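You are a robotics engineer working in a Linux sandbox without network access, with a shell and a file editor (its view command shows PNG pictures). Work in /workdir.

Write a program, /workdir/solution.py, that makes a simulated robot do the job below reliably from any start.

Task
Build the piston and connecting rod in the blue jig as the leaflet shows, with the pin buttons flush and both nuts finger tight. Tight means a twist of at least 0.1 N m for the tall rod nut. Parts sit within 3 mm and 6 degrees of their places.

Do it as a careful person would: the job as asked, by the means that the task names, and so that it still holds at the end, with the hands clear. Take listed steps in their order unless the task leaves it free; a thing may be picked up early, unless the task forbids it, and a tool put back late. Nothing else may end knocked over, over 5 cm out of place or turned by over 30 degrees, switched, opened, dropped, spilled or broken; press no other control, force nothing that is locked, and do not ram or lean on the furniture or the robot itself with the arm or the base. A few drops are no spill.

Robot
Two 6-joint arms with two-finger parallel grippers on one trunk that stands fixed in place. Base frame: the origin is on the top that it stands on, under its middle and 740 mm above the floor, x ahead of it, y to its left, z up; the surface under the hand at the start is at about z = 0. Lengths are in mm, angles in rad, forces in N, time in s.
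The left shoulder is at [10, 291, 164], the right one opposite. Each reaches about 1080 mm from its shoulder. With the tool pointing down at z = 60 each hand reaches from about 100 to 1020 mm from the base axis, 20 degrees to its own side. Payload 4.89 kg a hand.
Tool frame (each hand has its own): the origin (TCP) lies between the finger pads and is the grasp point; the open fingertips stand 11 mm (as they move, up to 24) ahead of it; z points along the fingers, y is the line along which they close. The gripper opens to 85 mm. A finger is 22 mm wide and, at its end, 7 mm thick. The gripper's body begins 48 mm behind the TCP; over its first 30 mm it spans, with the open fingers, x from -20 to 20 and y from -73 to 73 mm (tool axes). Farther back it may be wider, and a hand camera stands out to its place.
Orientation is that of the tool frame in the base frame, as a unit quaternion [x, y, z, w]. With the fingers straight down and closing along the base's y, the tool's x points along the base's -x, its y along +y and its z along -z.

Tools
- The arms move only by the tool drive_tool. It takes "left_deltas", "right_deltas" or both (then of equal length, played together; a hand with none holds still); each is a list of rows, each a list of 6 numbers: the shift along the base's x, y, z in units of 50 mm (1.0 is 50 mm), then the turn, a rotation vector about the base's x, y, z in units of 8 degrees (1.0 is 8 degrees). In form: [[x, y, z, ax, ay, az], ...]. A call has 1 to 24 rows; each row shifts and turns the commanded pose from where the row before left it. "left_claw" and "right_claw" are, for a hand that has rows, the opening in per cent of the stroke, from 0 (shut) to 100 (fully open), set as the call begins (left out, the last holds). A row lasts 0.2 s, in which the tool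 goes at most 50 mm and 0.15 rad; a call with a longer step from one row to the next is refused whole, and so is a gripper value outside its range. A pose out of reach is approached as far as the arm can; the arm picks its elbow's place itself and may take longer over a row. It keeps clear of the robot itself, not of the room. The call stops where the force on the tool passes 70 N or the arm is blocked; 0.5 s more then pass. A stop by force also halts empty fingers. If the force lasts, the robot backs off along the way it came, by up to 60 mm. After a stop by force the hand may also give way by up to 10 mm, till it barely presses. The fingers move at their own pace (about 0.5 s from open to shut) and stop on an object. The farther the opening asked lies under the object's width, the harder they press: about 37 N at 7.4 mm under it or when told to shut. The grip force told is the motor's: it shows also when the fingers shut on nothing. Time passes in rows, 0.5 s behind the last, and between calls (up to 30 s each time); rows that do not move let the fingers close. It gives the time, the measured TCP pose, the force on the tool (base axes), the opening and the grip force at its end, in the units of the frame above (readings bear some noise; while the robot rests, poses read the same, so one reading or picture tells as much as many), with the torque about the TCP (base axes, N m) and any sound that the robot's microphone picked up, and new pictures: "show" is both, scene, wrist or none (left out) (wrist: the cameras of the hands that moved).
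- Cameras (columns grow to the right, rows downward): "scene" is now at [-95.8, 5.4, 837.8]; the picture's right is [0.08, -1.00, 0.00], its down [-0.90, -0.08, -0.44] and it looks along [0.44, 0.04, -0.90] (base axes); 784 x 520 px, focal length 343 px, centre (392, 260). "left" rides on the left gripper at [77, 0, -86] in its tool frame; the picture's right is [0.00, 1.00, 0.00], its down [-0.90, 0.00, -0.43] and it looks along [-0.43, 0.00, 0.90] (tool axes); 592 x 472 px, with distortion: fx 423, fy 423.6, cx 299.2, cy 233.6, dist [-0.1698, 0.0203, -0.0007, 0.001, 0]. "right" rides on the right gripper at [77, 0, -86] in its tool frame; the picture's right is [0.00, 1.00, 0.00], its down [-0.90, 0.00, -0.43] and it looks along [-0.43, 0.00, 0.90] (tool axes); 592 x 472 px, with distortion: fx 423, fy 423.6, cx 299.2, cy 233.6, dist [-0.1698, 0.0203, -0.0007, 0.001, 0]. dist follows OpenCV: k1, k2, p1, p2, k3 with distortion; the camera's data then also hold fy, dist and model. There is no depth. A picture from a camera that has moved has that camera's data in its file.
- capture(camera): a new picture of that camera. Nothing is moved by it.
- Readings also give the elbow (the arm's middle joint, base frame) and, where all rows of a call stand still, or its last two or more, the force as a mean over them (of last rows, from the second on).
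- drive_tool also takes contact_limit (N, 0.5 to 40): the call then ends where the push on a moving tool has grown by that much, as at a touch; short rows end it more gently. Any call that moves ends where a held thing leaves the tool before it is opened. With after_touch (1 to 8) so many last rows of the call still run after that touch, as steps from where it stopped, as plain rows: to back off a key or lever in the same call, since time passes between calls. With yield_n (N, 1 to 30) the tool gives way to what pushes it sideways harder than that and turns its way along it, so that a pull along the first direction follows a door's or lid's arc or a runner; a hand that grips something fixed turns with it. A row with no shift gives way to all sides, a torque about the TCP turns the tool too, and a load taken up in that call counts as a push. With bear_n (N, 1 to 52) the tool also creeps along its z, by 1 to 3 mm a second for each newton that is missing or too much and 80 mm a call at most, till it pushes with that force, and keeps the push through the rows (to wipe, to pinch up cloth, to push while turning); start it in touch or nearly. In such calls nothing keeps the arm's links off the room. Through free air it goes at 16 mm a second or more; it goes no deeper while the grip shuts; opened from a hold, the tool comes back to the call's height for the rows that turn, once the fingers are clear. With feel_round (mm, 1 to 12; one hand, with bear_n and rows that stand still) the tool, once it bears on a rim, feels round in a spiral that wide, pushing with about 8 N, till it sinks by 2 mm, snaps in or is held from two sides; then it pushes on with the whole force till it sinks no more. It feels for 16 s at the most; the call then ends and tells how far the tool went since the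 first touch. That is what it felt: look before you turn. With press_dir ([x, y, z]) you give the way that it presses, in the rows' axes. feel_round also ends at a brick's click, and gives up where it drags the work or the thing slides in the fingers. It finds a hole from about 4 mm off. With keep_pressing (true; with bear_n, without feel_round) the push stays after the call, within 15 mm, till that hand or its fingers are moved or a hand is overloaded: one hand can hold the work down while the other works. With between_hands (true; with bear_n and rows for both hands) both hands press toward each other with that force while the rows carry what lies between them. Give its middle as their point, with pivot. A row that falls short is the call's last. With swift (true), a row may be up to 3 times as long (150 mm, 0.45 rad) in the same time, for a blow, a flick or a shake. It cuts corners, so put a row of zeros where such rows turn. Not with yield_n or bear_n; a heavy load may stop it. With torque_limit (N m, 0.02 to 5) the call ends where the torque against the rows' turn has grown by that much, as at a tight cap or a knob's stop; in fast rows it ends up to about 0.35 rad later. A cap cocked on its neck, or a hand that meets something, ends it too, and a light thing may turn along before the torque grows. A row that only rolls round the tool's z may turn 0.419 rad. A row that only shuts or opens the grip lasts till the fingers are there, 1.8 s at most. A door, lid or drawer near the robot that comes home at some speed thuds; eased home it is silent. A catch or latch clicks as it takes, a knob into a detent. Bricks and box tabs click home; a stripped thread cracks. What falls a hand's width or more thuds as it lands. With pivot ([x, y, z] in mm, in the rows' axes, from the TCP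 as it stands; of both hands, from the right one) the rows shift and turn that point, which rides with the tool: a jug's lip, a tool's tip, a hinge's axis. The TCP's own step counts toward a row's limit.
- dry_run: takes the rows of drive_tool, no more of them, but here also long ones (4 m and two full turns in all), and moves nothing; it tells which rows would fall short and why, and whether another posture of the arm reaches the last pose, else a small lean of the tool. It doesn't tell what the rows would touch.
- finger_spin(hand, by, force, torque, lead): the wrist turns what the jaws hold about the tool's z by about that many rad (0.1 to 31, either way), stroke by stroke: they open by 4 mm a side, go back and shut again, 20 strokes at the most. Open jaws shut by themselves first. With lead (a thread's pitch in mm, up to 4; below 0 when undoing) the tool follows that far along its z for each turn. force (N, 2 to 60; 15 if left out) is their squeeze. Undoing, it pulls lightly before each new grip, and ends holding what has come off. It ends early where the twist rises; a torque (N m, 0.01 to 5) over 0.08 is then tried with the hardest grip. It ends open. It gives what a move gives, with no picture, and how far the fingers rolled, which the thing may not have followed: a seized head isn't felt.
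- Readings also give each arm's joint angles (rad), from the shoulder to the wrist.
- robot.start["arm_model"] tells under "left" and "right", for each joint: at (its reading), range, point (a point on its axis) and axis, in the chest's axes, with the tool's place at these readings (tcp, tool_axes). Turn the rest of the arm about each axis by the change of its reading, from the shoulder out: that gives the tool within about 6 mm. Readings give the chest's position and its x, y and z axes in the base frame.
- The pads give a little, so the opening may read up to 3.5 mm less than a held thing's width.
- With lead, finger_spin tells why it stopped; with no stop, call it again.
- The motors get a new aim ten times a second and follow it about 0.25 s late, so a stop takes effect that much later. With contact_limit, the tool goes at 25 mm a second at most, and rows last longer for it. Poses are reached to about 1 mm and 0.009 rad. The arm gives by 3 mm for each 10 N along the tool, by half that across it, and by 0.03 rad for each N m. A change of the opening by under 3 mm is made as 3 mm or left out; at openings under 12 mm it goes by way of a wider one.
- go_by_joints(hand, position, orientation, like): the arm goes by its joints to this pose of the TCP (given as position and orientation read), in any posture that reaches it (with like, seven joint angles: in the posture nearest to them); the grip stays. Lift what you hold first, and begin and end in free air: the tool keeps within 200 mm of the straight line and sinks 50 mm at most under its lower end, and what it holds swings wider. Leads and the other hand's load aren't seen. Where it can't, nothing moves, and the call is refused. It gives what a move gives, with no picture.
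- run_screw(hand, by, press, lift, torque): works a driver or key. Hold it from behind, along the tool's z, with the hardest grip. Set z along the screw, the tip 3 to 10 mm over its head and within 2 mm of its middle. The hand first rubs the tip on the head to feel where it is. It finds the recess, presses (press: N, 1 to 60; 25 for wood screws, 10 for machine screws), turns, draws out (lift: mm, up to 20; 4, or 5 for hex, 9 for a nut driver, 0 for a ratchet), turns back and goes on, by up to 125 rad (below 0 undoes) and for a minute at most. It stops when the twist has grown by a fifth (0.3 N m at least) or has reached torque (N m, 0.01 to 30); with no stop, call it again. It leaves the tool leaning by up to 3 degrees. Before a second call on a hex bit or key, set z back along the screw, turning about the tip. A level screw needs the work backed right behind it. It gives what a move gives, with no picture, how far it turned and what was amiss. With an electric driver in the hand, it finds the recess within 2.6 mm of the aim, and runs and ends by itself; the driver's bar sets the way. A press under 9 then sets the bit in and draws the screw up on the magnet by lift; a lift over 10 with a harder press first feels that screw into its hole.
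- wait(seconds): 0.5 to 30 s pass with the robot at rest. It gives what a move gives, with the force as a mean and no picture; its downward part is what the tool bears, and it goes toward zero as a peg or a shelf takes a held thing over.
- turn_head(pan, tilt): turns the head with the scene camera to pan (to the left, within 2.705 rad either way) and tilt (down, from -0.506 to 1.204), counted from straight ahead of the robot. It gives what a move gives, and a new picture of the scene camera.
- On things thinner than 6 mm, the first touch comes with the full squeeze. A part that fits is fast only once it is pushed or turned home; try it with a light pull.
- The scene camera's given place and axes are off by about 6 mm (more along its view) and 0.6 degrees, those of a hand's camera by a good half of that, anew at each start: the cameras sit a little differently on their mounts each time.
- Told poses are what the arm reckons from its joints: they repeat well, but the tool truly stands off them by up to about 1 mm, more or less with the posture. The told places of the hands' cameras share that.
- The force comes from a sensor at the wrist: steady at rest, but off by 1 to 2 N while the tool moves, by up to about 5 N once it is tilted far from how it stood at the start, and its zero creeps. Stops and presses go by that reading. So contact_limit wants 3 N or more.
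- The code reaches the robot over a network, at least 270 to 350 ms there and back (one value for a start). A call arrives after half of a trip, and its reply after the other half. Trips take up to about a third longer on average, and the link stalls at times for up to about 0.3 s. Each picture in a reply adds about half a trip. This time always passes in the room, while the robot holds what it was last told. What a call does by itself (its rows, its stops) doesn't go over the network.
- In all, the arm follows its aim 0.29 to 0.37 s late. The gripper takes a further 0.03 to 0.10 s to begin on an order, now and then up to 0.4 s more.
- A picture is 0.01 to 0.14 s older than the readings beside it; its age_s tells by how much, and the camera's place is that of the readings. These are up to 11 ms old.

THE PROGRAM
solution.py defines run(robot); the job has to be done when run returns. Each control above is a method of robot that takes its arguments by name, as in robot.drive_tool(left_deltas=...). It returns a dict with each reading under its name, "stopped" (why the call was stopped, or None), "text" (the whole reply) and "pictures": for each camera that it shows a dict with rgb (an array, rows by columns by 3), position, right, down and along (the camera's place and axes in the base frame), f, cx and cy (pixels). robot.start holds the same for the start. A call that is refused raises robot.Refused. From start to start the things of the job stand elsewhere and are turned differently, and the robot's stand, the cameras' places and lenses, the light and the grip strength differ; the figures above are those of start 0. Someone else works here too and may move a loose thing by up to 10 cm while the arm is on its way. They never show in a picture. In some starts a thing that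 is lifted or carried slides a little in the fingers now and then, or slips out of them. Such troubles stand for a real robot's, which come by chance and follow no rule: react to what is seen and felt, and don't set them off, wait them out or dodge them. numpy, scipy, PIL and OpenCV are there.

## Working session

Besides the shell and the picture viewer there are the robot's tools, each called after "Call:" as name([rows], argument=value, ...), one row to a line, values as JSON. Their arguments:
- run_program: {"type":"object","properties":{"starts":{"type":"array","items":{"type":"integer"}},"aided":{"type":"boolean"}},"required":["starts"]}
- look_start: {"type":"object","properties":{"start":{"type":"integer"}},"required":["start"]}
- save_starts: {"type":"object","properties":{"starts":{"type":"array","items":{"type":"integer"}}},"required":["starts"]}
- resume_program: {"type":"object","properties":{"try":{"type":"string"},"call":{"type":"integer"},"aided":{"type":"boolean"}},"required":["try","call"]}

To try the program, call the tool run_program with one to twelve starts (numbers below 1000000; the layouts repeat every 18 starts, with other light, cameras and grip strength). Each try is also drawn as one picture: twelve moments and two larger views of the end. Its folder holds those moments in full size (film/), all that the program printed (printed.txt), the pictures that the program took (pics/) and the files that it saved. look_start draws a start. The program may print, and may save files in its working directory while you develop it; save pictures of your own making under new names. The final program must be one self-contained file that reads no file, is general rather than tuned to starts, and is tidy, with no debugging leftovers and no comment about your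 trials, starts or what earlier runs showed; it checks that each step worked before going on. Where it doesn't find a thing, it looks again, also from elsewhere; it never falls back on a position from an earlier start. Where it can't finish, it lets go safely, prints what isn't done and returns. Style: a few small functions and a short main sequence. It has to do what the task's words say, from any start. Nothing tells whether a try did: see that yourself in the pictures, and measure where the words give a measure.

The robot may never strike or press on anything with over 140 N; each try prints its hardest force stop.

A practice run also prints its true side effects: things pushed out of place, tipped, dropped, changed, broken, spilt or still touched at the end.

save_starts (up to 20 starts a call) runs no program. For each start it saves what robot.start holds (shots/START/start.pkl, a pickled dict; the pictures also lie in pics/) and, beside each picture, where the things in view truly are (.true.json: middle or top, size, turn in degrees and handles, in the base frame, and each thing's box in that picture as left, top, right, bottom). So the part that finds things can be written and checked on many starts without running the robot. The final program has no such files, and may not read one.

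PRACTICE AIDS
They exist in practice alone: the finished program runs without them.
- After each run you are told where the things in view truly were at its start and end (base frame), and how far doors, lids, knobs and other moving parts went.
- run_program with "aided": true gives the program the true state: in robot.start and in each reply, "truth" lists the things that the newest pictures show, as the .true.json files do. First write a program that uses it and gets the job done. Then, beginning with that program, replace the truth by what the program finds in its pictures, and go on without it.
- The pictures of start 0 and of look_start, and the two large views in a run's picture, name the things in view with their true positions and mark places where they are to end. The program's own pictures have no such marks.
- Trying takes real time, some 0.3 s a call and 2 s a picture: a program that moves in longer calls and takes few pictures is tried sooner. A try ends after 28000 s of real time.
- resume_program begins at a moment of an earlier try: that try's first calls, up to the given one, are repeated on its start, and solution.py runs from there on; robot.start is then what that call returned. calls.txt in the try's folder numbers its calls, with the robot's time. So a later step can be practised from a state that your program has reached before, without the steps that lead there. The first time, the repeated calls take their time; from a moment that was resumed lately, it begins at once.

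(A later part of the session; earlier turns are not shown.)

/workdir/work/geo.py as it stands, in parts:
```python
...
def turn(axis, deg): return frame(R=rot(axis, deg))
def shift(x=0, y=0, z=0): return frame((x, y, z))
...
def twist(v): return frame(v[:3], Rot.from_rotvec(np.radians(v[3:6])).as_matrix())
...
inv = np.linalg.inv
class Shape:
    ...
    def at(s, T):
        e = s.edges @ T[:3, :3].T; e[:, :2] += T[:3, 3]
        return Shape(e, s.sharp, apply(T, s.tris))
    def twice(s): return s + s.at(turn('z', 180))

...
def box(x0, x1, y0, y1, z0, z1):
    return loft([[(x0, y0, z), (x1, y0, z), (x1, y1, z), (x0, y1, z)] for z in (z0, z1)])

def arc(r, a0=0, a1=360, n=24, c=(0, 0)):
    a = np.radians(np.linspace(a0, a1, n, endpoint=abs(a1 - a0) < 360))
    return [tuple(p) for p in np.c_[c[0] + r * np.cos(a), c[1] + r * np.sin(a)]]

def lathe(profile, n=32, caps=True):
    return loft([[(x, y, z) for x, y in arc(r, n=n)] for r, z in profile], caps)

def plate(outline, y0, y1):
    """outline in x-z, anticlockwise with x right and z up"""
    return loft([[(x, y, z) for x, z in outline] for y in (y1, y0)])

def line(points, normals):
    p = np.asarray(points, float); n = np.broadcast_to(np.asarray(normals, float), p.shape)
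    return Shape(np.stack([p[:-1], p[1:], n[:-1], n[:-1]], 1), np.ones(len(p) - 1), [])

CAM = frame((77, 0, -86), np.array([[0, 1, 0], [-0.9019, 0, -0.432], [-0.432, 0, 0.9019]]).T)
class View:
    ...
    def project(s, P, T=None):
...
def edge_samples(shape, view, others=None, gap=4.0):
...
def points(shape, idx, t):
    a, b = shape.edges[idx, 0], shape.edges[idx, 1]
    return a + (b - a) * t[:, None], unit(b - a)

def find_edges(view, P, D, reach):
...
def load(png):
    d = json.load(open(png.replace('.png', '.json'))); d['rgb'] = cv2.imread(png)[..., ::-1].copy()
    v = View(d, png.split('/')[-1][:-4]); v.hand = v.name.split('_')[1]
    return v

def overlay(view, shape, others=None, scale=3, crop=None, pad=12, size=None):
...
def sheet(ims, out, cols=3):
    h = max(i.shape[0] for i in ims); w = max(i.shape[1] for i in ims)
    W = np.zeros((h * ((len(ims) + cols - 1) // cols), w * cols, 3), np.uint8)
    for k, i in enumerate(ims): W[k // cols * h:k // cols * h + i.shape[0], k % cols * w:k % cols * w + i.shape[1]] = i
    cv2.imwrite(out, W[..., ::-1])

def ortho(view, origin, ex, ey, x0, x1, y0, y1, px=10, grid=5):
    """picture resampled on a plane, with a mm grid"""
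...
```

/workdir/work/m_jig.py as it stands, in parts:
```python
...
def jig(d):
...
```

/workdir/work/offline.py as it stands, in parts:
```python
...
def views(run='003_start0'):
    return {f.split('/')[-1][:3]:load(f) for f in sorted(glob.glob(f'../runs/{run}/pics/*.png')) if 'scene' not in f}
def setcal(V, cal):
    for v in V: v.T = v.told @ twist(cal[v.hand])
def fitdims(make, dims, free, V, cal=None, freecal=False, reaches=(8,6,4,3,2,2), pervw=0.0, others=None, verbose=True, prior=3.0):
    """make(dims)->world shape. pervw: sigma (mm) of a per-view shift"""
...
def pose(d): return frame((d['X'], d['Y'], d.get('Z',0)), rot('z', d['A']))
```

View /workdir/work/m.png

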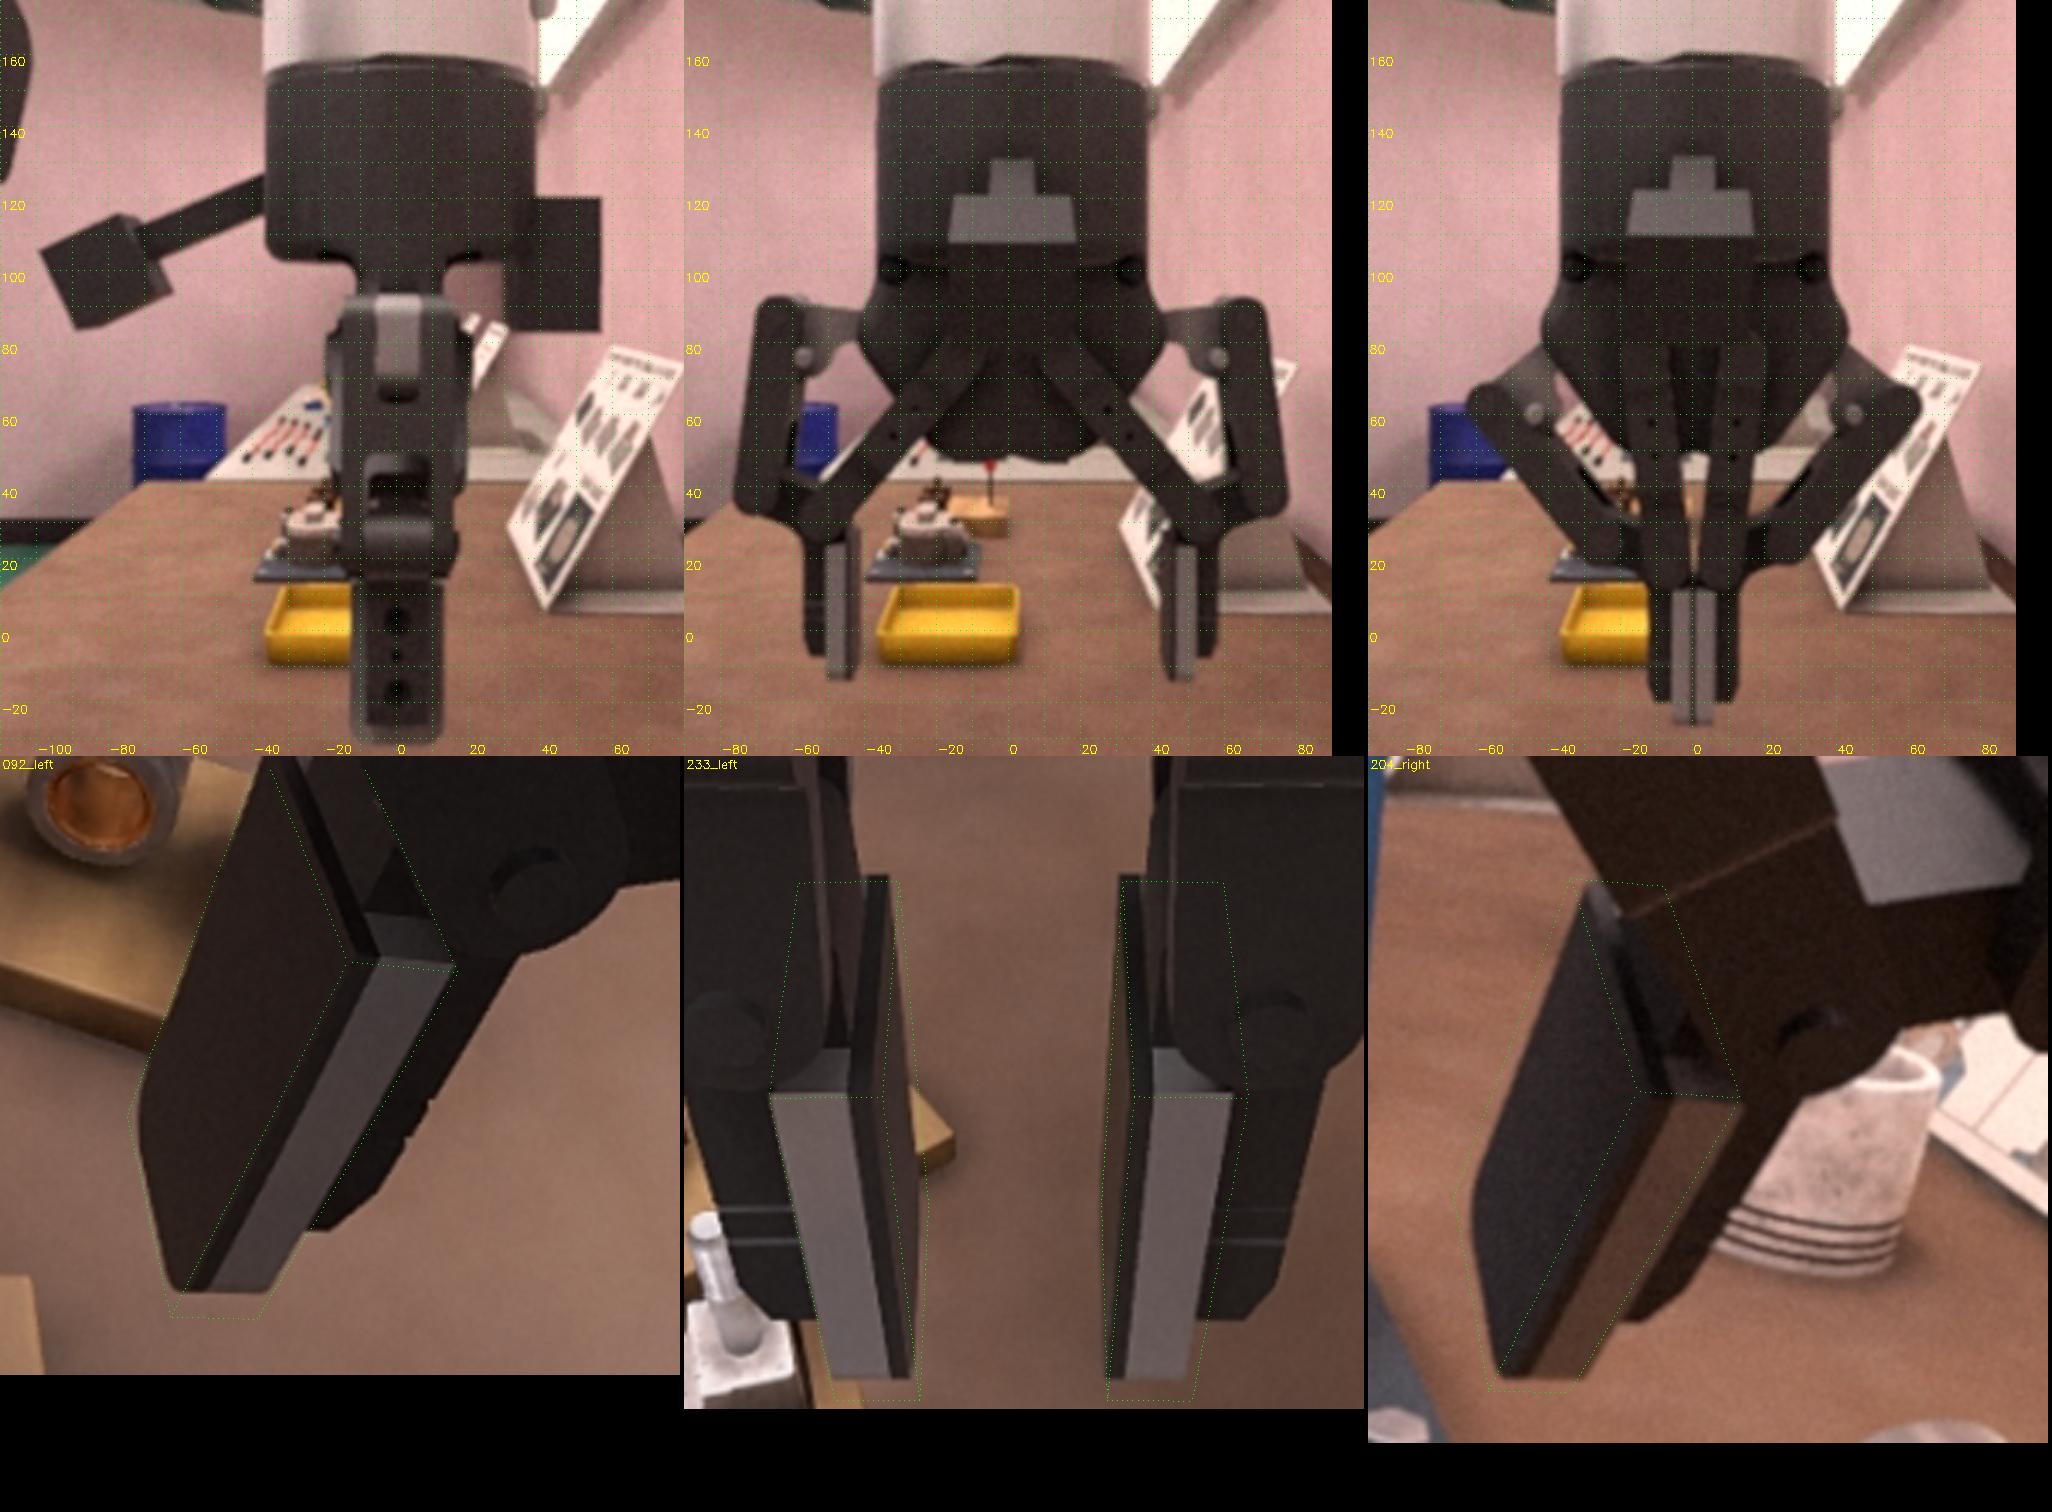

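```bash
cd /workdir/work; python3 - <<'EOF'
from offline import *
A=views(); d,cal=pickle.load(open('jig.pkl','rb')); setcal(A.values(),cal)
def ax(a): return np.array([np.cos(np.radians(a)),np.sin(np.radians(a)),0])
Z=(0,0,1)
ims=[ortho(A['062'],np.array([302,165,0])+10*ax(103),ax(193),Z,-55,55,5,150,5,5),
 ortho(A['056'],np.array([302,165,0])+0*ax(103),ax(193),Z,-55,55,60,155,6,5),
 ortho(A['080'],(302,165,102),ax(193),ax(-77),-55,55,-55,55,6,5),
 ortho(A['092'],(287,321,12),ax(214),ax(-56),-60,60,-55,55,5.5,5),
 ortho(A['098'],(287,321,38),ax(-56),ax(34),-35,35,-45,45,8,5),
 ortho(A['170'],(368,-287.5,0),ax(1),Z,-35,35,5,85,9,5)]
sheet(ims,'m.png')
EOF
```

```text
(no output)
```

View /workdir/work/m.png

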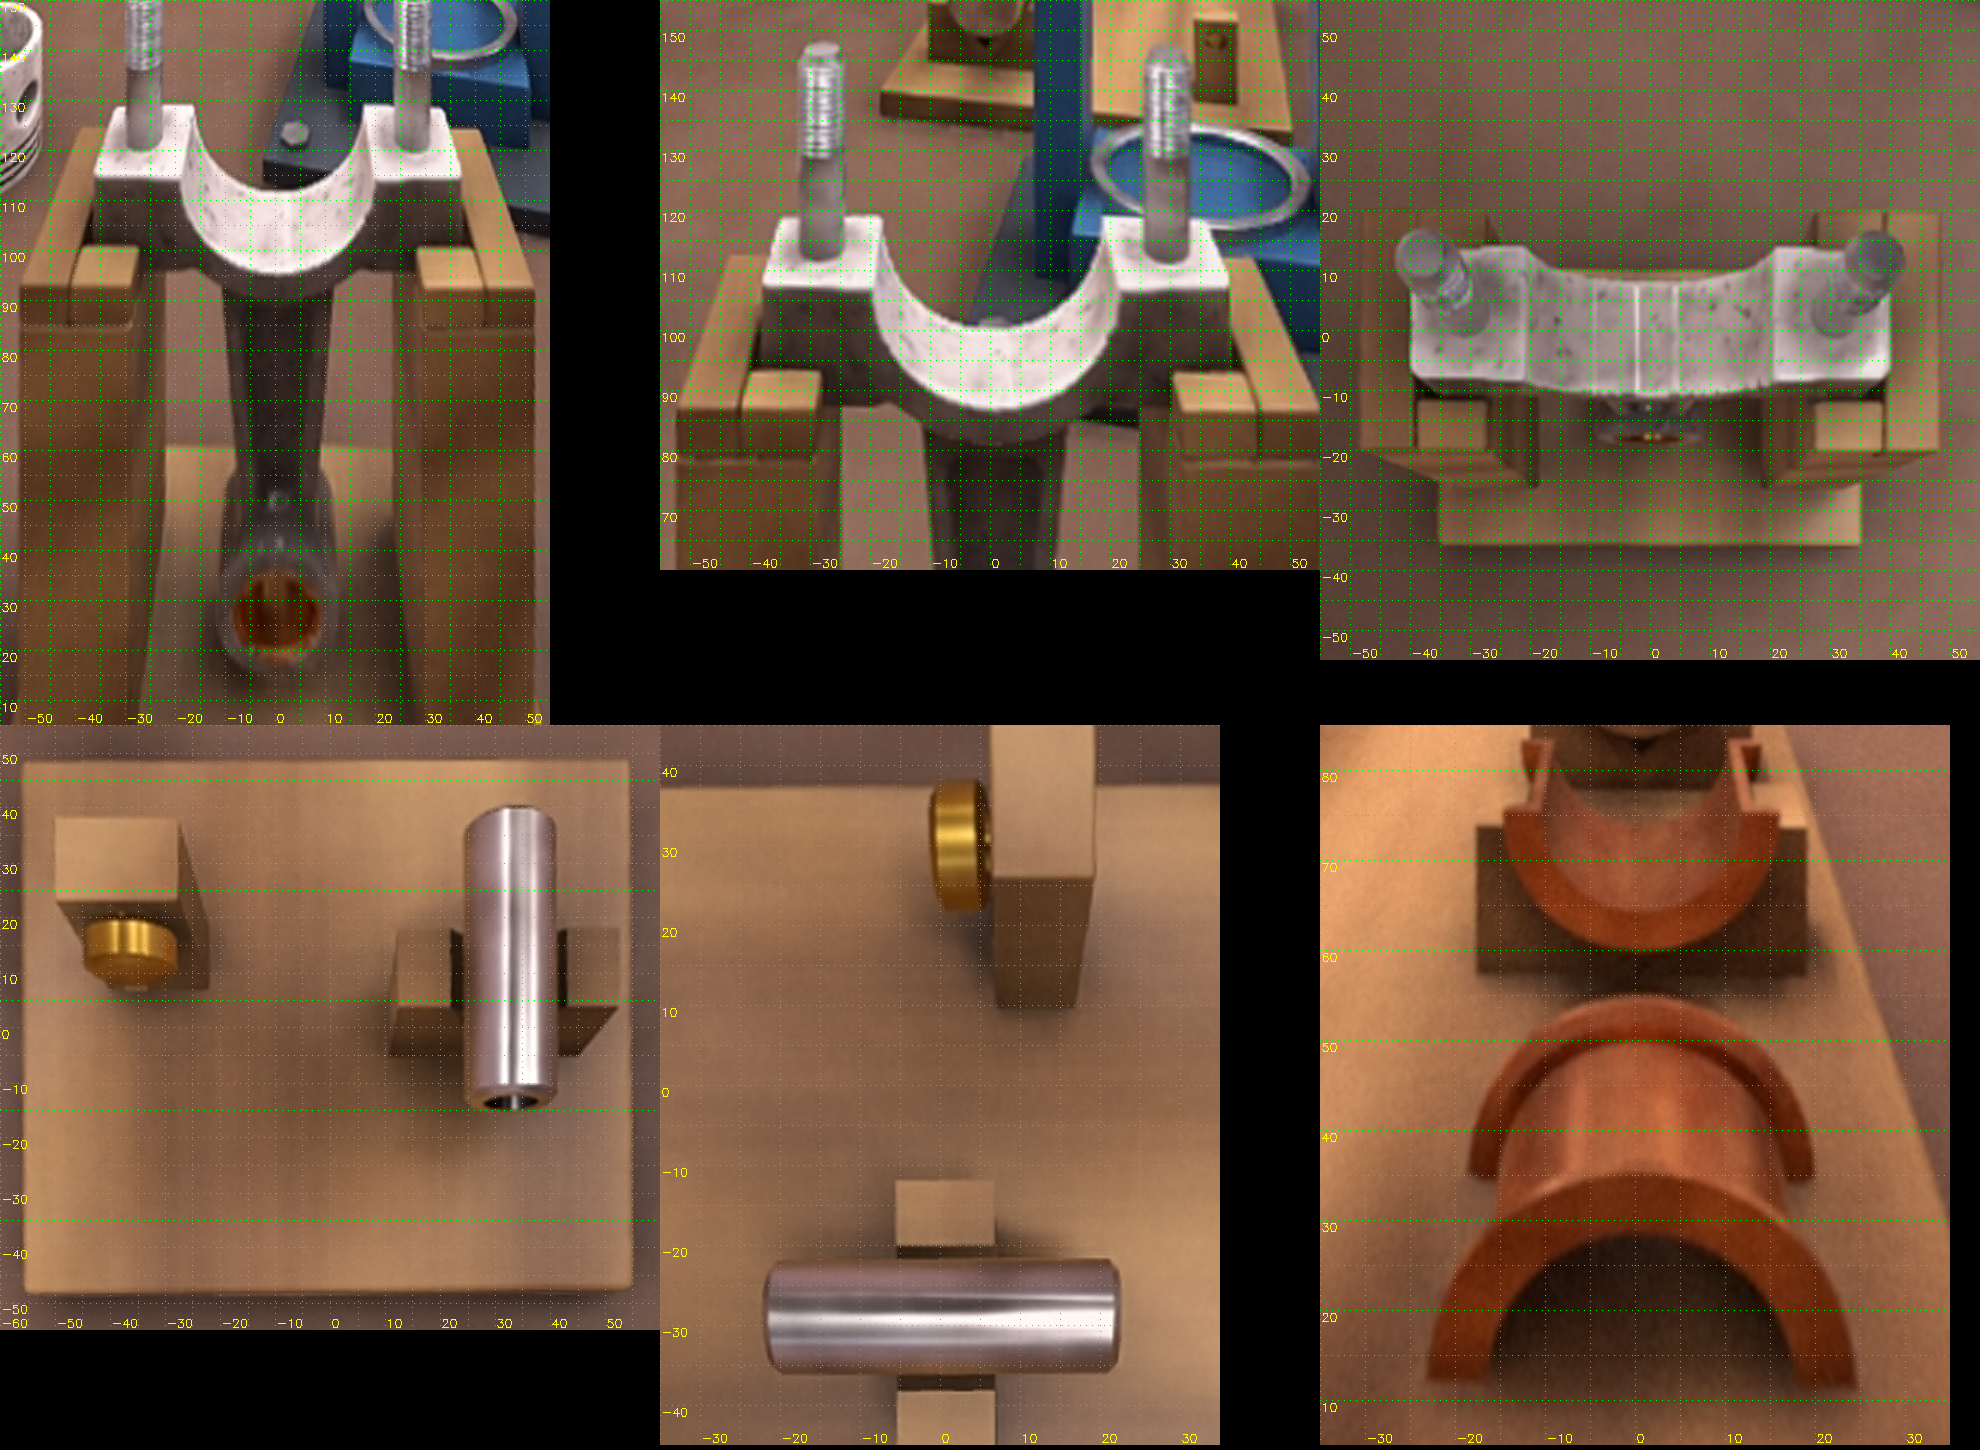

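```bash
cd /workdir/work; cat > m_all.py <<'EOF'
from offline import *
A=views(); dj,cal=pickle.load(open('jig.pkl','rb')); setcal(A.values(),cal)
ALONG_Y=turn('x',-90)  # local z -> y
def G(d): return type('o',(),d)
def rod(g):
    a=np.degrees(np.arcsin(g.lug/g.ro))
    s=plate([(-37,0),(-g.hx,-g.lug)][0:0]+[(-g.hx,0),(-g.hx,-g.lug)]+arc(g.ro,180+a,360-a,9)+[(g.hx,-g.lug),(g.hx,0)]+arc(g.ri,360,180,17),-g.hy,g.hy)
    s+=plate([(-g.s1,-g.ro+2),(-g.s2,-g.L+9),(g.s2,-g.L+9),(g.s1,-g.ro+2)],-g.sy,g.sy)
    s+=lathe([(g.eb,-g.ey),(g.er,-g.ey),(g.er,g.ey),(g.eb,g.ey)],24,False).at(shift(z=-g.L)@ALONG_Y)
    s+=lathe([(g.sr,0),(g.sr,g.sh-1.5),(g.sr2,g.sh)],16).at(shift(g.sx)).twice()
    return s
def rack(g):
    half=box(g.k0,g.k1,-g.ky,g.ky,g.kb,g.ks)+box(g.kw,g.k1,-g.ky,g.ky,g.ks,g.kt)+box(g.k0,g.kw,g.kc,g.ky,g.ks,g.kt)+box(g.k0,g.kw,-g.ky,-g.kc,g.ks,g.kt)
    return box(-g.kx,g.kx,-g.kY,g.kY,0,g.kb)+half.twice()
DR=dict(X=302,Y=165,A=13,rx=0,ry=0,rz=115,lug=20,ro=25,hx=37,ri=19.4,hy=10,s1=11,s2=7,L=90,sy=5,eb=8,er=11.5,ey=9,sr=3.7,sh=32,sr2=2.7,sx=28,k0=26.5,k1=48,ky=20,kb=12,ks=94,kw=39,kt=102,kc=12,kx=52,kY=34)
def mkrod(d):
    g=G(d); return (rack(g)+rod(g).at(shift(g.rx,g.ry,g.rz))).at(pose(d))
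def pin(g): return lathe([(g.pi,-g.pl),(g.pr-.8,-g.pl),(g.pr,-g.pl+1.5),(g.pr,g.pl-1.5),(g.pr-.8,g.pl),(g.pi,g.pl)],24,False).at(ALONG_Y)
def button(g): return lathe([(g.hr,0),(g.hr,g.hl),(4,g.hl),(4,17)],24).at(ALONG_Y)   # origin on the head's outer face, stem along +y
def vee(hx,top,mouth,z0,hy): return plate([(-hx,z0),(hx,z0),(hx,top),(mouth,top),(0,top-mouth),(-mouth,top)],-hy,hy)
# board frames: y along the parts' axes, pointing toward the jig in the usual layout (truth yaw direction for the pin board)
DP=dict(X=287,Y=321,A=-56-90,bx=55,by=48,bh=12,vx=28,vy=0,vh=17,vt=36.5,vm=8.5,vw=6,px=28,py=0,pz=38,pi=4.2,pl=21,pr=7,qx=-30,qy=12,qw=9,qt=6,qh=47,ux=-30,uy=-1,uz=38,hr=7,hl=6)
def mkpin(d):
    g=G(d)
    s=box(-g.bx,g.bx,-g.by,g.by,0,g.bh)+vee(g.vh,g.vt,g.vm,g.bh,g.vw).at(shift(g.vx,g.vy))+pin(g).at(shift(g.px,g.py,g.pz))
    s+=box(g.qx-g.qw,g.qx+g.qw,g.qy-g.qt,g.qy+g.qt,g.bh,g.qh)+button(g).at(shift(g.ux,g.uy,g.uz)@turn('x',4))
    return s.at(pose(d))
def shell(g):
    half=lambda r0,r1,y0,y1: plate(arc(r1,180,360,17)+arc(r0,360,180,17),y0,y1)
    return half(g.si,g.so,-g.sw,g.sw)+half(g.so,g.sf,g.sw-g.ft,g.sw).twice()
DB=dict(X=323,Y=-216,A=1,bx=85,by=95,bh=12,gx=45,gy=55,gz=44,gr=16.6,gl=13,vh=25,vt=38,vm=17,vw=6,lx=45,ly=-5,lz=44,wh=28,wt=40,wm=23,ww=7,ux2=44,uy2=-60,uz2=12,si=17,so=19.3,sw=12.5,sf=23.5,ft=2,qx=-55,qy=76,qw=9,qt=6,qh=47,ux=-55,uy=62,uz=38,hr=7,hl=6)
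def mkbear(d):
    g=G(d)
    s=box(-g.bx,g.bx,-g.by,g.by,0,g.bh)+vee(g.vh,g.vt,g.vm,g.bh,g.vw).at(shift(g.gx,g.gy))+lathe([(g.gr,-g.gl),(g.gr,g.gl)],32).at(shift(g.gx,g.gy,g.gz)@ALONG_Y)
    s+=vee(g.wh,g.wt,g.wm,g.bh,g.ww).at(shift(g.lx,g.ly))+shell(g).at(shift(g.lx,g.ly,g.lz))+shell(g).at(shift(g.ux2,g.uy2,g.uz2)@turn('y',180))
    s+=box(g.qx-g.qw,g.qx+g.qw,g.qy-g.qt,g.qy+g.qt,g.bh,g.qh)+button(g).at(shift(g.ux,g.uy,g.uz)@turn('x',4))
    return s.at(pose(d))
def piston(g):
    s=lathe([(g.ro,0),(g.ro,g.h),(g.ri,g.h),(g.ri,g.fl)],40,False)
    a=np.radians(np.linspace(0,360,25)); x=g.br*np.cos(a); y=np.sqrt(g.ro**2-x*x)+.05
    half=line(np.c_[x,y,g.bz+g.br*np.sin(a)],np.c_[x,y,0*x]/g.ro)
    half+=lathe([(g.bi,g.b0),(g.bo,g.b0),(g.bo,g.ri)],24,False).at(shift(z=g.bz)@ALONG_Y)
    return s+half.twice()
DK=dict(X=457,Y=57,A=89,ro=28,h=48,ri=24.5,fl=8,br=8,bz=25,bi=7.5,b0=11,bo=11.5)
def mkpis(d): return piston(G(d)).at(pose(d))
def cap(g):
    a=np.degrees(np.arcsin(g.lug/g.ro)); b=np.degrees(np.arccos(g.bw/g.ro))
    s=plate([(g.hx,0),(g.hx,g.lug)]+arc(g.ro,a,b,4)+[(g.bw,g.h),(-g.bw,g.h)]+arc(g.ro,180-b,180-a,4)+[(-g.hx,g.lug),(-g.hx,0)]+arc(g.ri,180,0,17),-g.hy,g.hy)
    return s+line([(g.sx+x,y,g.lug) for x,y in arc(g.hr)+arc(g.hr)[:1]],(0,0,1)).twice()
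DC=dict(X=179,Y=-273,A=20,lug=16,ro=25,bw=9,hx=37,h=35,ri=19.4,hy=10,sx=28,hr=4.5)
def mkcap(d): return cap(G(d)).at(pose(d))
def nut(g): return lathe([(g.fr,0),(g.fr,g.fh),(g.hr*.87,g.fh2)],24)+lathe([(g.hr,g.fh2),(g.hr,g.h)],6)+line([(x,y,g.h) for x,y in arc(g.ri)+arc(g.ri)[:1]],(0,0,1))
DN=dict(X=442,Y=-282,A=23,fr=8.5,fh=1.5,fh2=2,hr=7.5,h=15,ri=4)
def mknut(d): return nut(G(d)).at(pose(d))
def fingers(v):
    w=85.1; t=11
    f=box(-11,11,w/2,w/2+13,-60,t).twice()
    return f.at(v.told@inv(CAM)).tris
JOBS={'rod':(mkrod,DR,'056 062 068 074 080 086 032','062 068 074'),'pin':(mkpin,DP,'086 092 098 104 110','092 098 110'),'bear':(mkbear,DB,'170 176 181 187 193 198 204','170 176 187'),
 'pis':(mkpis,DK,'116 122 128 044 062','116 128 044'),'cap':(mkcap,DC,'221 176 044 147 198','221 176 044'),'nut':(mknut,DN,'209 215 170 181 187','209 215 170')}
if __name__=='__main__':
    import sys; ims=[]
    for name in sys.argv[1:]:
        mk,D,vs,show=JOBS[name]; V=[A[k] for k in vs.split()]
        d,_=fitdims(mk,D,['X','Y','A'],V,cal,reaches=(6,5,4),others=fingers,verbose=False)
        d,_=fitdims(mk,d,list(D),V,cal,reaches=(6,5,4,4,3,3,2,2,2),pervw=.4,others=fingers,prior=1.5)
        pickle.dump(d,open(name+'.pkl','wb'))
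        ims+=[overlay(A[k],mk(d),size=640) for k in show.split()]
    sheet(ims,'m.png')
EOF
python3 m_all.py rod pin bear
```

```text
{'X': 301.52, 'Y': 165.02, 'A': 12.72, 'rx': 0.01, 'ry': -0.03, 'rz': 114.45, 'lug': 18.8, 'ro': 24.53, 'hx': 37.23, 'ri': 19.34, 'hy': 10.05, 's1': 11.9, 's2': 7.04, 'L': 88.98, 'sy': 5.67, 'eb': 8.0, 'er': 12.31, 'ey': 9.2, 'sr': 3.85, 'sh': 33.54, 'sr2': 2.7, 'sx': 28.72, 'k0': 27.36, 'k1': 48.05, 'ky': 19.86, 'kb': 9.11, 'ks': 94.84, 'kw': 38.17, 'kt': 102.21, 'kc': 11.79, 'kx': 52.24, 'kY': 33.93}
056:0.22 062:0.21 068:0.23 074:0.34 080:0.40 086:0.20 032:0.22
{'X': 287.38, 'Y': 320.71, 'A': -145.7, 'bx': 55.27, 'by': 48.24, 'bh': 11.41, 'vx': 27.38, 'vy': 0.04, 'vh': 18.16, 'vt': 37.26, 'vm': 8.08, 'vw': 6.13, 'px': 28.36, 'py': -0.22, 'pz': 38.34, 'pi': 4.2, 'pl': 21.52, 'pr': 7.14, 'qx': -30.29, 'qy': 12.24, 'qw': 8.95, 'qt': 5.97, 'qh': 47.24, 'ux': -30.19, 'uy': -0.75, 'uz': 37.78, 'hr': 6.94, 'hl': 5.48}
086:0.40 092:0.23 098:0.18 104:0.22 110:0.25
{'X': 322.28, 'Y': -214.83, 'A': 0.29, 'bx': 85.92, 'by': 96.02, 'bh': 11.27, 'gx': 45.87, 'gy': 55.49, 'gz': 44.34, 'gr': 17.04, 'gl': 12.29, 'vh': 26.92, 'vt': 39.09, 'vm': 18.64, 'vw': 6.71, 'lx': 45.65, 'ly': -5.2, 'lz': 44.21, 'wh': 29.39, 'wt': 38.68, 'wm': 21.32, 'ww': 7.14, 'ux2': 45.62, 'uy2': -60.85, 'uz2': 11.73, 'si': 17.12, 'so': 19.29, 'sw': 12.8, 'sf': 23.83, 'ft': 1.28, 'qx': -55.66, 'qy': 72.96, 'qw': 8.96, 'qt': 6.02, 'qh': 47.08, 'ux': -55.74, 'uy': 60.73, 'uz': 37.63, 'hr': 7.13, 'hl': 4.73}
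170:0.31 176:0.35 181:0.31 187:0.27 193:0.32 198:0.36 204:0.32
```

View /workdir/work/m.png

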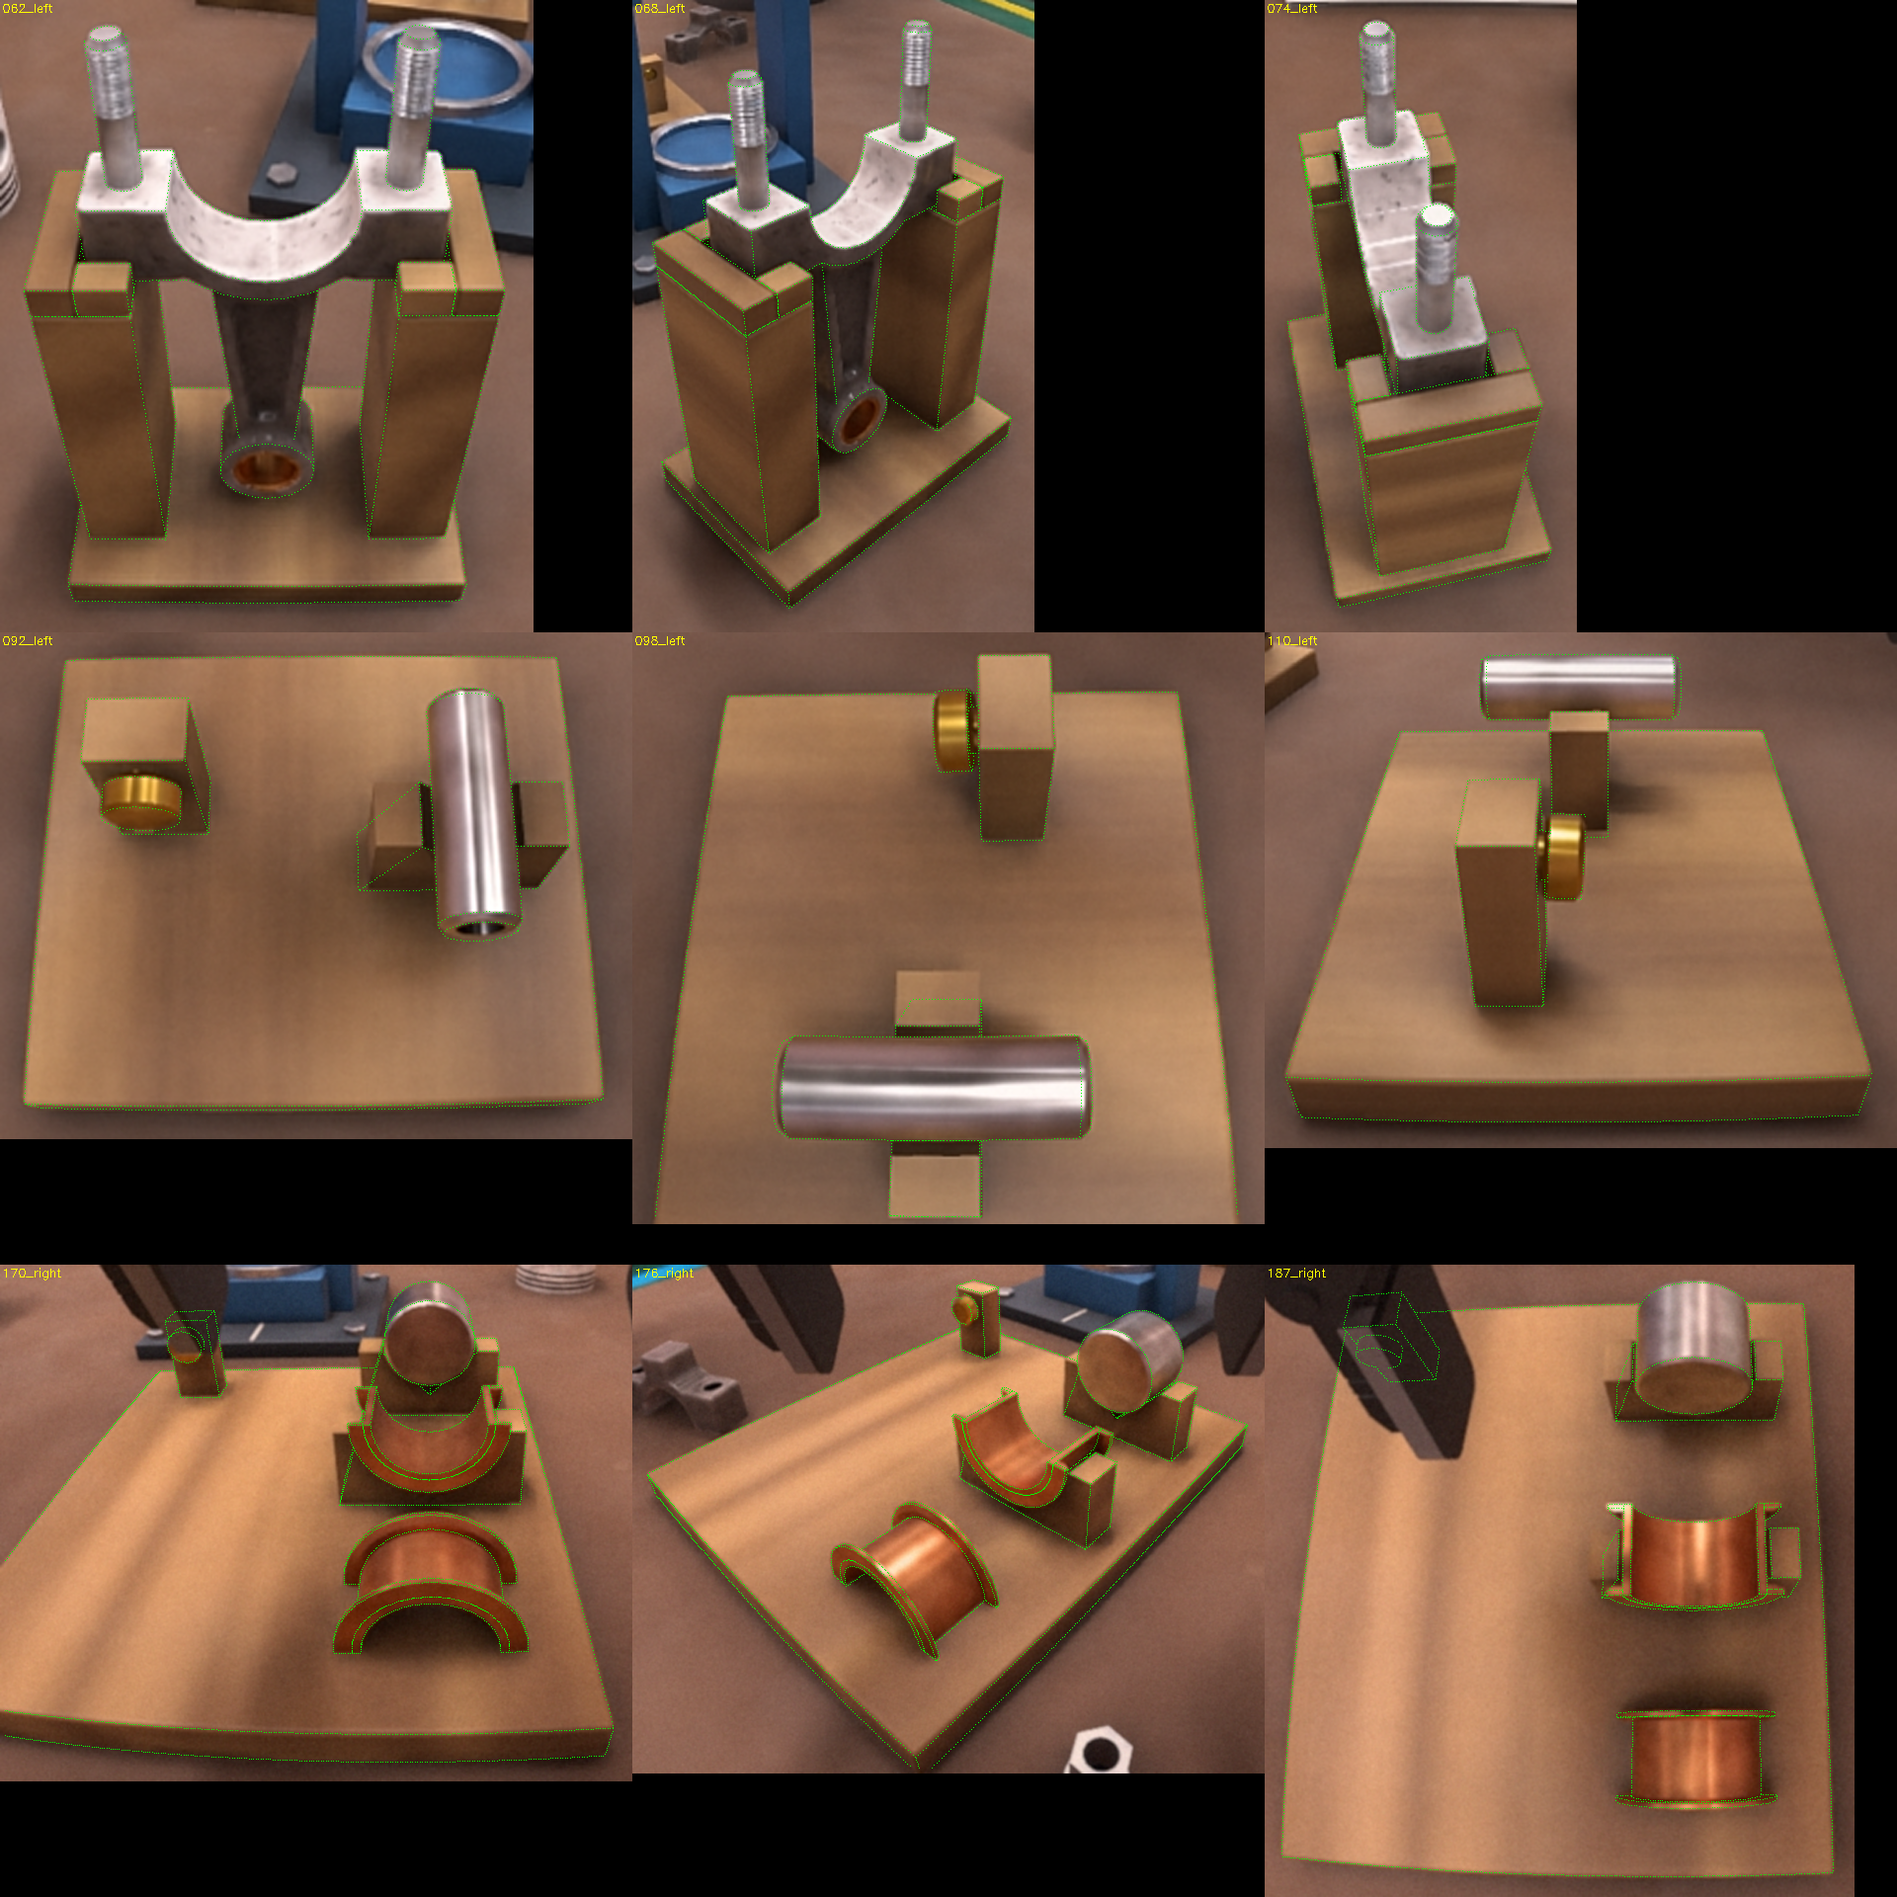

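```bash
cd /workdir/work; sed -i 's/(-mouth,top)\],-hy,hy)/(-mouth,top),(-hx,top)],-hy,hy)/' m_all.py; python3 m_all.py pin bear pis cap nut >/dev/null; cat > m_joint.py <<'EOF'
from m_all import *
from m_jig import jig
import sys
mks={'jig':lambda d: jig(d).at(pose(d)),**{k:v[0] for k,v in JOBS.items()}}
D={'jig':dj,**{k:pickle.load(open(k+'.pkl','rb')) for k in JOBS}}
fixed={'pin':dict(bx=55,by=48,bh=12),'bear':dict(bx=85,by=95,bh=12,uz2=12),'rod':dict(kx=52,kY=34,kt=102),'pis':dict(ro=28,h=48),'jig':dict(Z=0,ba=0),'cap':{},'nut':{}}
for k in D: D[k].update(fixed[k])
V=[v for k,v in A.items() if '008'<=k<='221']
hands=['left','right']; fs={h:0. for h in hands}; f0=V[0].f.copy()
keys=[(o,k) for o in D for k in D[o] if k not in fixed[o]]; D0={o:dict(d) for o,d in D.items()}
n1=len(keys); n2=n1+14; n3=n2+6*len(V); sh=np.zeros((len(V),6)); FREEF=float(sys.argv[1])
def camT(i,v,dc=np.zeros(6),ds=np.zeros(6)): return v.told@inv(CAM)@twist(sh[i]+ds)@CAM@twist(cal[v.hand]+dc)
for reach in (4,3,3,2,2,2):
    S={o:mks[o](D[o]) for o in D}; dS={(o,k):mks[o]({**D[o],k:D[o][k]+1e-2}) for o,k in keys}
    H=np.zeros((n3,n3)); b=np.zeros(n3); allr=[]
    for i,v in enumerate(V):
        v.T=camT(i,v); v.f=f0*(1+fs[v.hand]/100); hi=n1+7*hands.index(v.hand)
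        for o in D:
            if np.linalg.norm(v.T[:3,3]-[D[o]['X'],D[o]['Y'],40])>400: continue
            idx,t=edge_samples(S[o],v,np.concatenate([fingers(v)]+[S[p].tris for p in D if p!=o]),3)
            if len(idx)<10: continue
            P,Dd=points(S[o],idx,t); uv,nor,w=find_edges(v,P,Dd,reach); u0=v.project(P); res=((uv-u0)*nor).sum(1); j=np.zeros((len(res),n3))
            pr=lambda u:((u-u0)*nor).sum(1)/1e-2
            for k,key in enumerate(keys):
                if key[0]==o: j[:,k]=pr(v.project(points(dS[key],idx,t)[0]))
            for k in range(6):
                j[:,hi+k]=pr(v.project(P,camT(i,v,np.eye(6)[k]*1e-2))); j[:,n2+6*i+k]=pr(v.project(P,camT(i,v,ds=np.eye(6)[k]*1e-2)))
            j[:,hi+6]=((u0-v.c)*nor).sum(1)/100
            w=w/(1+(res/(0.35*reach))**2)**2*0.5; H+=j.T@(j*w[:,None]); b+=j.T@(w*res); allr.append(abs(res))
    x0=np.r_[[D[o][k]-D0[o][k] for o,k in keys],cal['left'],fs['left'],cal['right'],fs['right'],sh.ravel()]
    sig=np.r_[[2.]*n1,[5,5,8,.5,.5,.5,FREEF]*2,[.4,.4,.4,.06,.06,.06]*len(V)]
    x=np.linalg.solve(H+np.diag(1/sig**2),b-x0/sig**2)*1.2
    for k,(o,key) in enumerate(keys): D[o][key]+=x[k]
    for k,h in enumerate(hands): cal[h]=cal[h]+x[n1+7*k:n1+7*k+6]; fs[h]+=x[n1+7*k+6]
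    sh+=x[n2:].reshape(-1,6)
print('med',np.median(np.concatenate(allr)),{h:np.round(cal[h],2).tolist() for h in hands},fs)
if len(sys.argv)>2:
  for o in D: print(o,' '.join(f'{k}={v:.2f}' for k,v in D[o].items()))
for h in hands:
    w=np.array([(v.told@inv(CAM))[:3,:3]@sh[i,:3] for i,v in enumerate(V) if v.hand==h]); print(h,'shift mean',w.mean(0).round(2),'sd',w.std(0).round(2),'rot sd',sh[[v.hand==h for v in V],3:].std(0).round(3))
pickle.dump((D,cal),open('joint.pkl','wb'))
for i,v in enumerate(V): v.T=camT(i,v)
sheet([overlay(A[k],mks[o](D[o]),size=480) for o,k in (('pis','116'),('pis','128'),('cap','221'),('cap','176'),('nut','209'),('nut','215'),('nut','170'),('pis','044'))],'m.png',4)
EOF
time python3 m_joint.py 2; python3 m_joint.py 0.01 1
```

```text
med 0.45281073450742876 {'left': [-1.38, -2.39, 4.1, 0.13, 0.1, -0.16], 'right': [-2.36, 2.3, -7.1, 0.12, 0.22, -0.18]} {'left': np.float64(-0.367484197469527), 'right': np.float64(-0.101619369059538)}
left shift mean [ 0.01  0.48 -0.03] sd [0.3  0.37 0.49] rot sd [0.048 0.031 0.018]
right shift mean [-0.01 -0.62 -0.05] sd [0.43 0.4  0.31] rot sd [0.043 0.069 0.043]
med 0.45647176541084267 {'left': [-1.44, -2.46, 3.23, 0.11, 0.11, -0.17], 'right': [-2.34, 2.31, -7.35, 0.12, 0.21, -0.18]} {'left': np.float64(-0.0028088909436029172), 'right': np.float64(-0.0009155352387146157)}
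jig X=271.65 Y=-20.34 A=-0.06 Z=0.00 px=65.64 py=61.86 ph=9.83 bx=35.18 bz=35.93 ro=33.94 rz=41.89 ri=30.00 ri2=30.74 t0=35.65 t1=50.05 sz=130.85 h0=31.16 hz=120.13 ty=16.93 w0=37.64 w1=39.70 tz=142.73 cz=138.19 c0=10.53 c1=12.53 br=5.79 bh=13.78 boltx=55.40 bolty=51.34 ba=0.00 lw=1.21
rod X=301.56 Y=165.08 A=12.82 rx=0.01 ry=-0.04 rz=114.20 lug=18.58 ro=24.30 hx=37.06 ri=19.21 hy=10.03 s1=11.85 s2=7.08 L=88.35 sy=5.46 eb=8.00 er=12.16 ey=9.19 sr=3.84 sh=33.44 sr2=2.73 sx=28.60 k0=27.29 k1=47.85 ky=19.65 kb=9.59 ks=94.68 kw=38.05 kt=102.00 kc=11.67 kx=52.00 kY=34.00
pin X=287.39 Y=321.59 A=-145.61 bx=55.00 by=48.00 bh=12.00 vx=28.15 vy=0.09 vh=17.16 vt=37.67 vm=9.06 vw=6.07 px=28.12 py=-0.04 pz=38.61 pi=4.20 pl=21.45 pr=7.08 qx=-30.19 qy=12.24 qw=8.89 qt=5.92 qh=47.48 ux=-30.25 uy=0.20 uz=38.01 hr=7.05 hl=4.57
bear X=322.29 Y=-215.47 A=0.43 bx=85.00 by=95.00 bh=12.00 gx=45.22 gy=55.18 gz=44.57 gr=16.80 gl=12.19 vh=26.79 vt=39.57 vm=18.66 vw=6.97 lx=45.20 ly=-4.95 lz=44.38 wh=29.11 wt=38.77 wm=21.03 ww=6.98 ux2=45.17 uy2=-60.12 uz2=12.00 si=17.00 so=18.93 sw=12.68 sf=23.64 ft=1.17 qx=-55.19 qy=72.66 qw=8.93 qt=6.13 qh=46.91 ux=-55.16 uy=60.49 uz=37.44 hr=6.98 hl=4.83
pis X=457.55 Y=55.92 A=88.59 ro=28.00 h=48.00 ri=24.63 fl=8.21 br=7.43 bz=22.93 bi=7.50 b0=10.74 bo=11.84
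cap X=178.40 Y=-272.53 A=18.94 lug=16.75 ro=25.69 bw=8.86 hx=36.82 h=34.27 ri=18.45 hy=9.74 sx=28.01 hr=5.55
nut X=441.95 Y=-281.97 A=21.79 fr=7.95 fh=1.26 fh2=2.07 hr=7.66 h=15.61 ri=4.12
left shift mean [ 0.01  0.46 -0.03] sd [0.27 0.35 0.46] rot sd [0.045 0.03  0.016]
right shift mean [-0.01 -0.61 -0.05] sd [0.44 0.43 0.29] rot sd [0.045 0.069 0.043]
real	0m30.064s
user	0m46.782s
sys	0m5.986s
```

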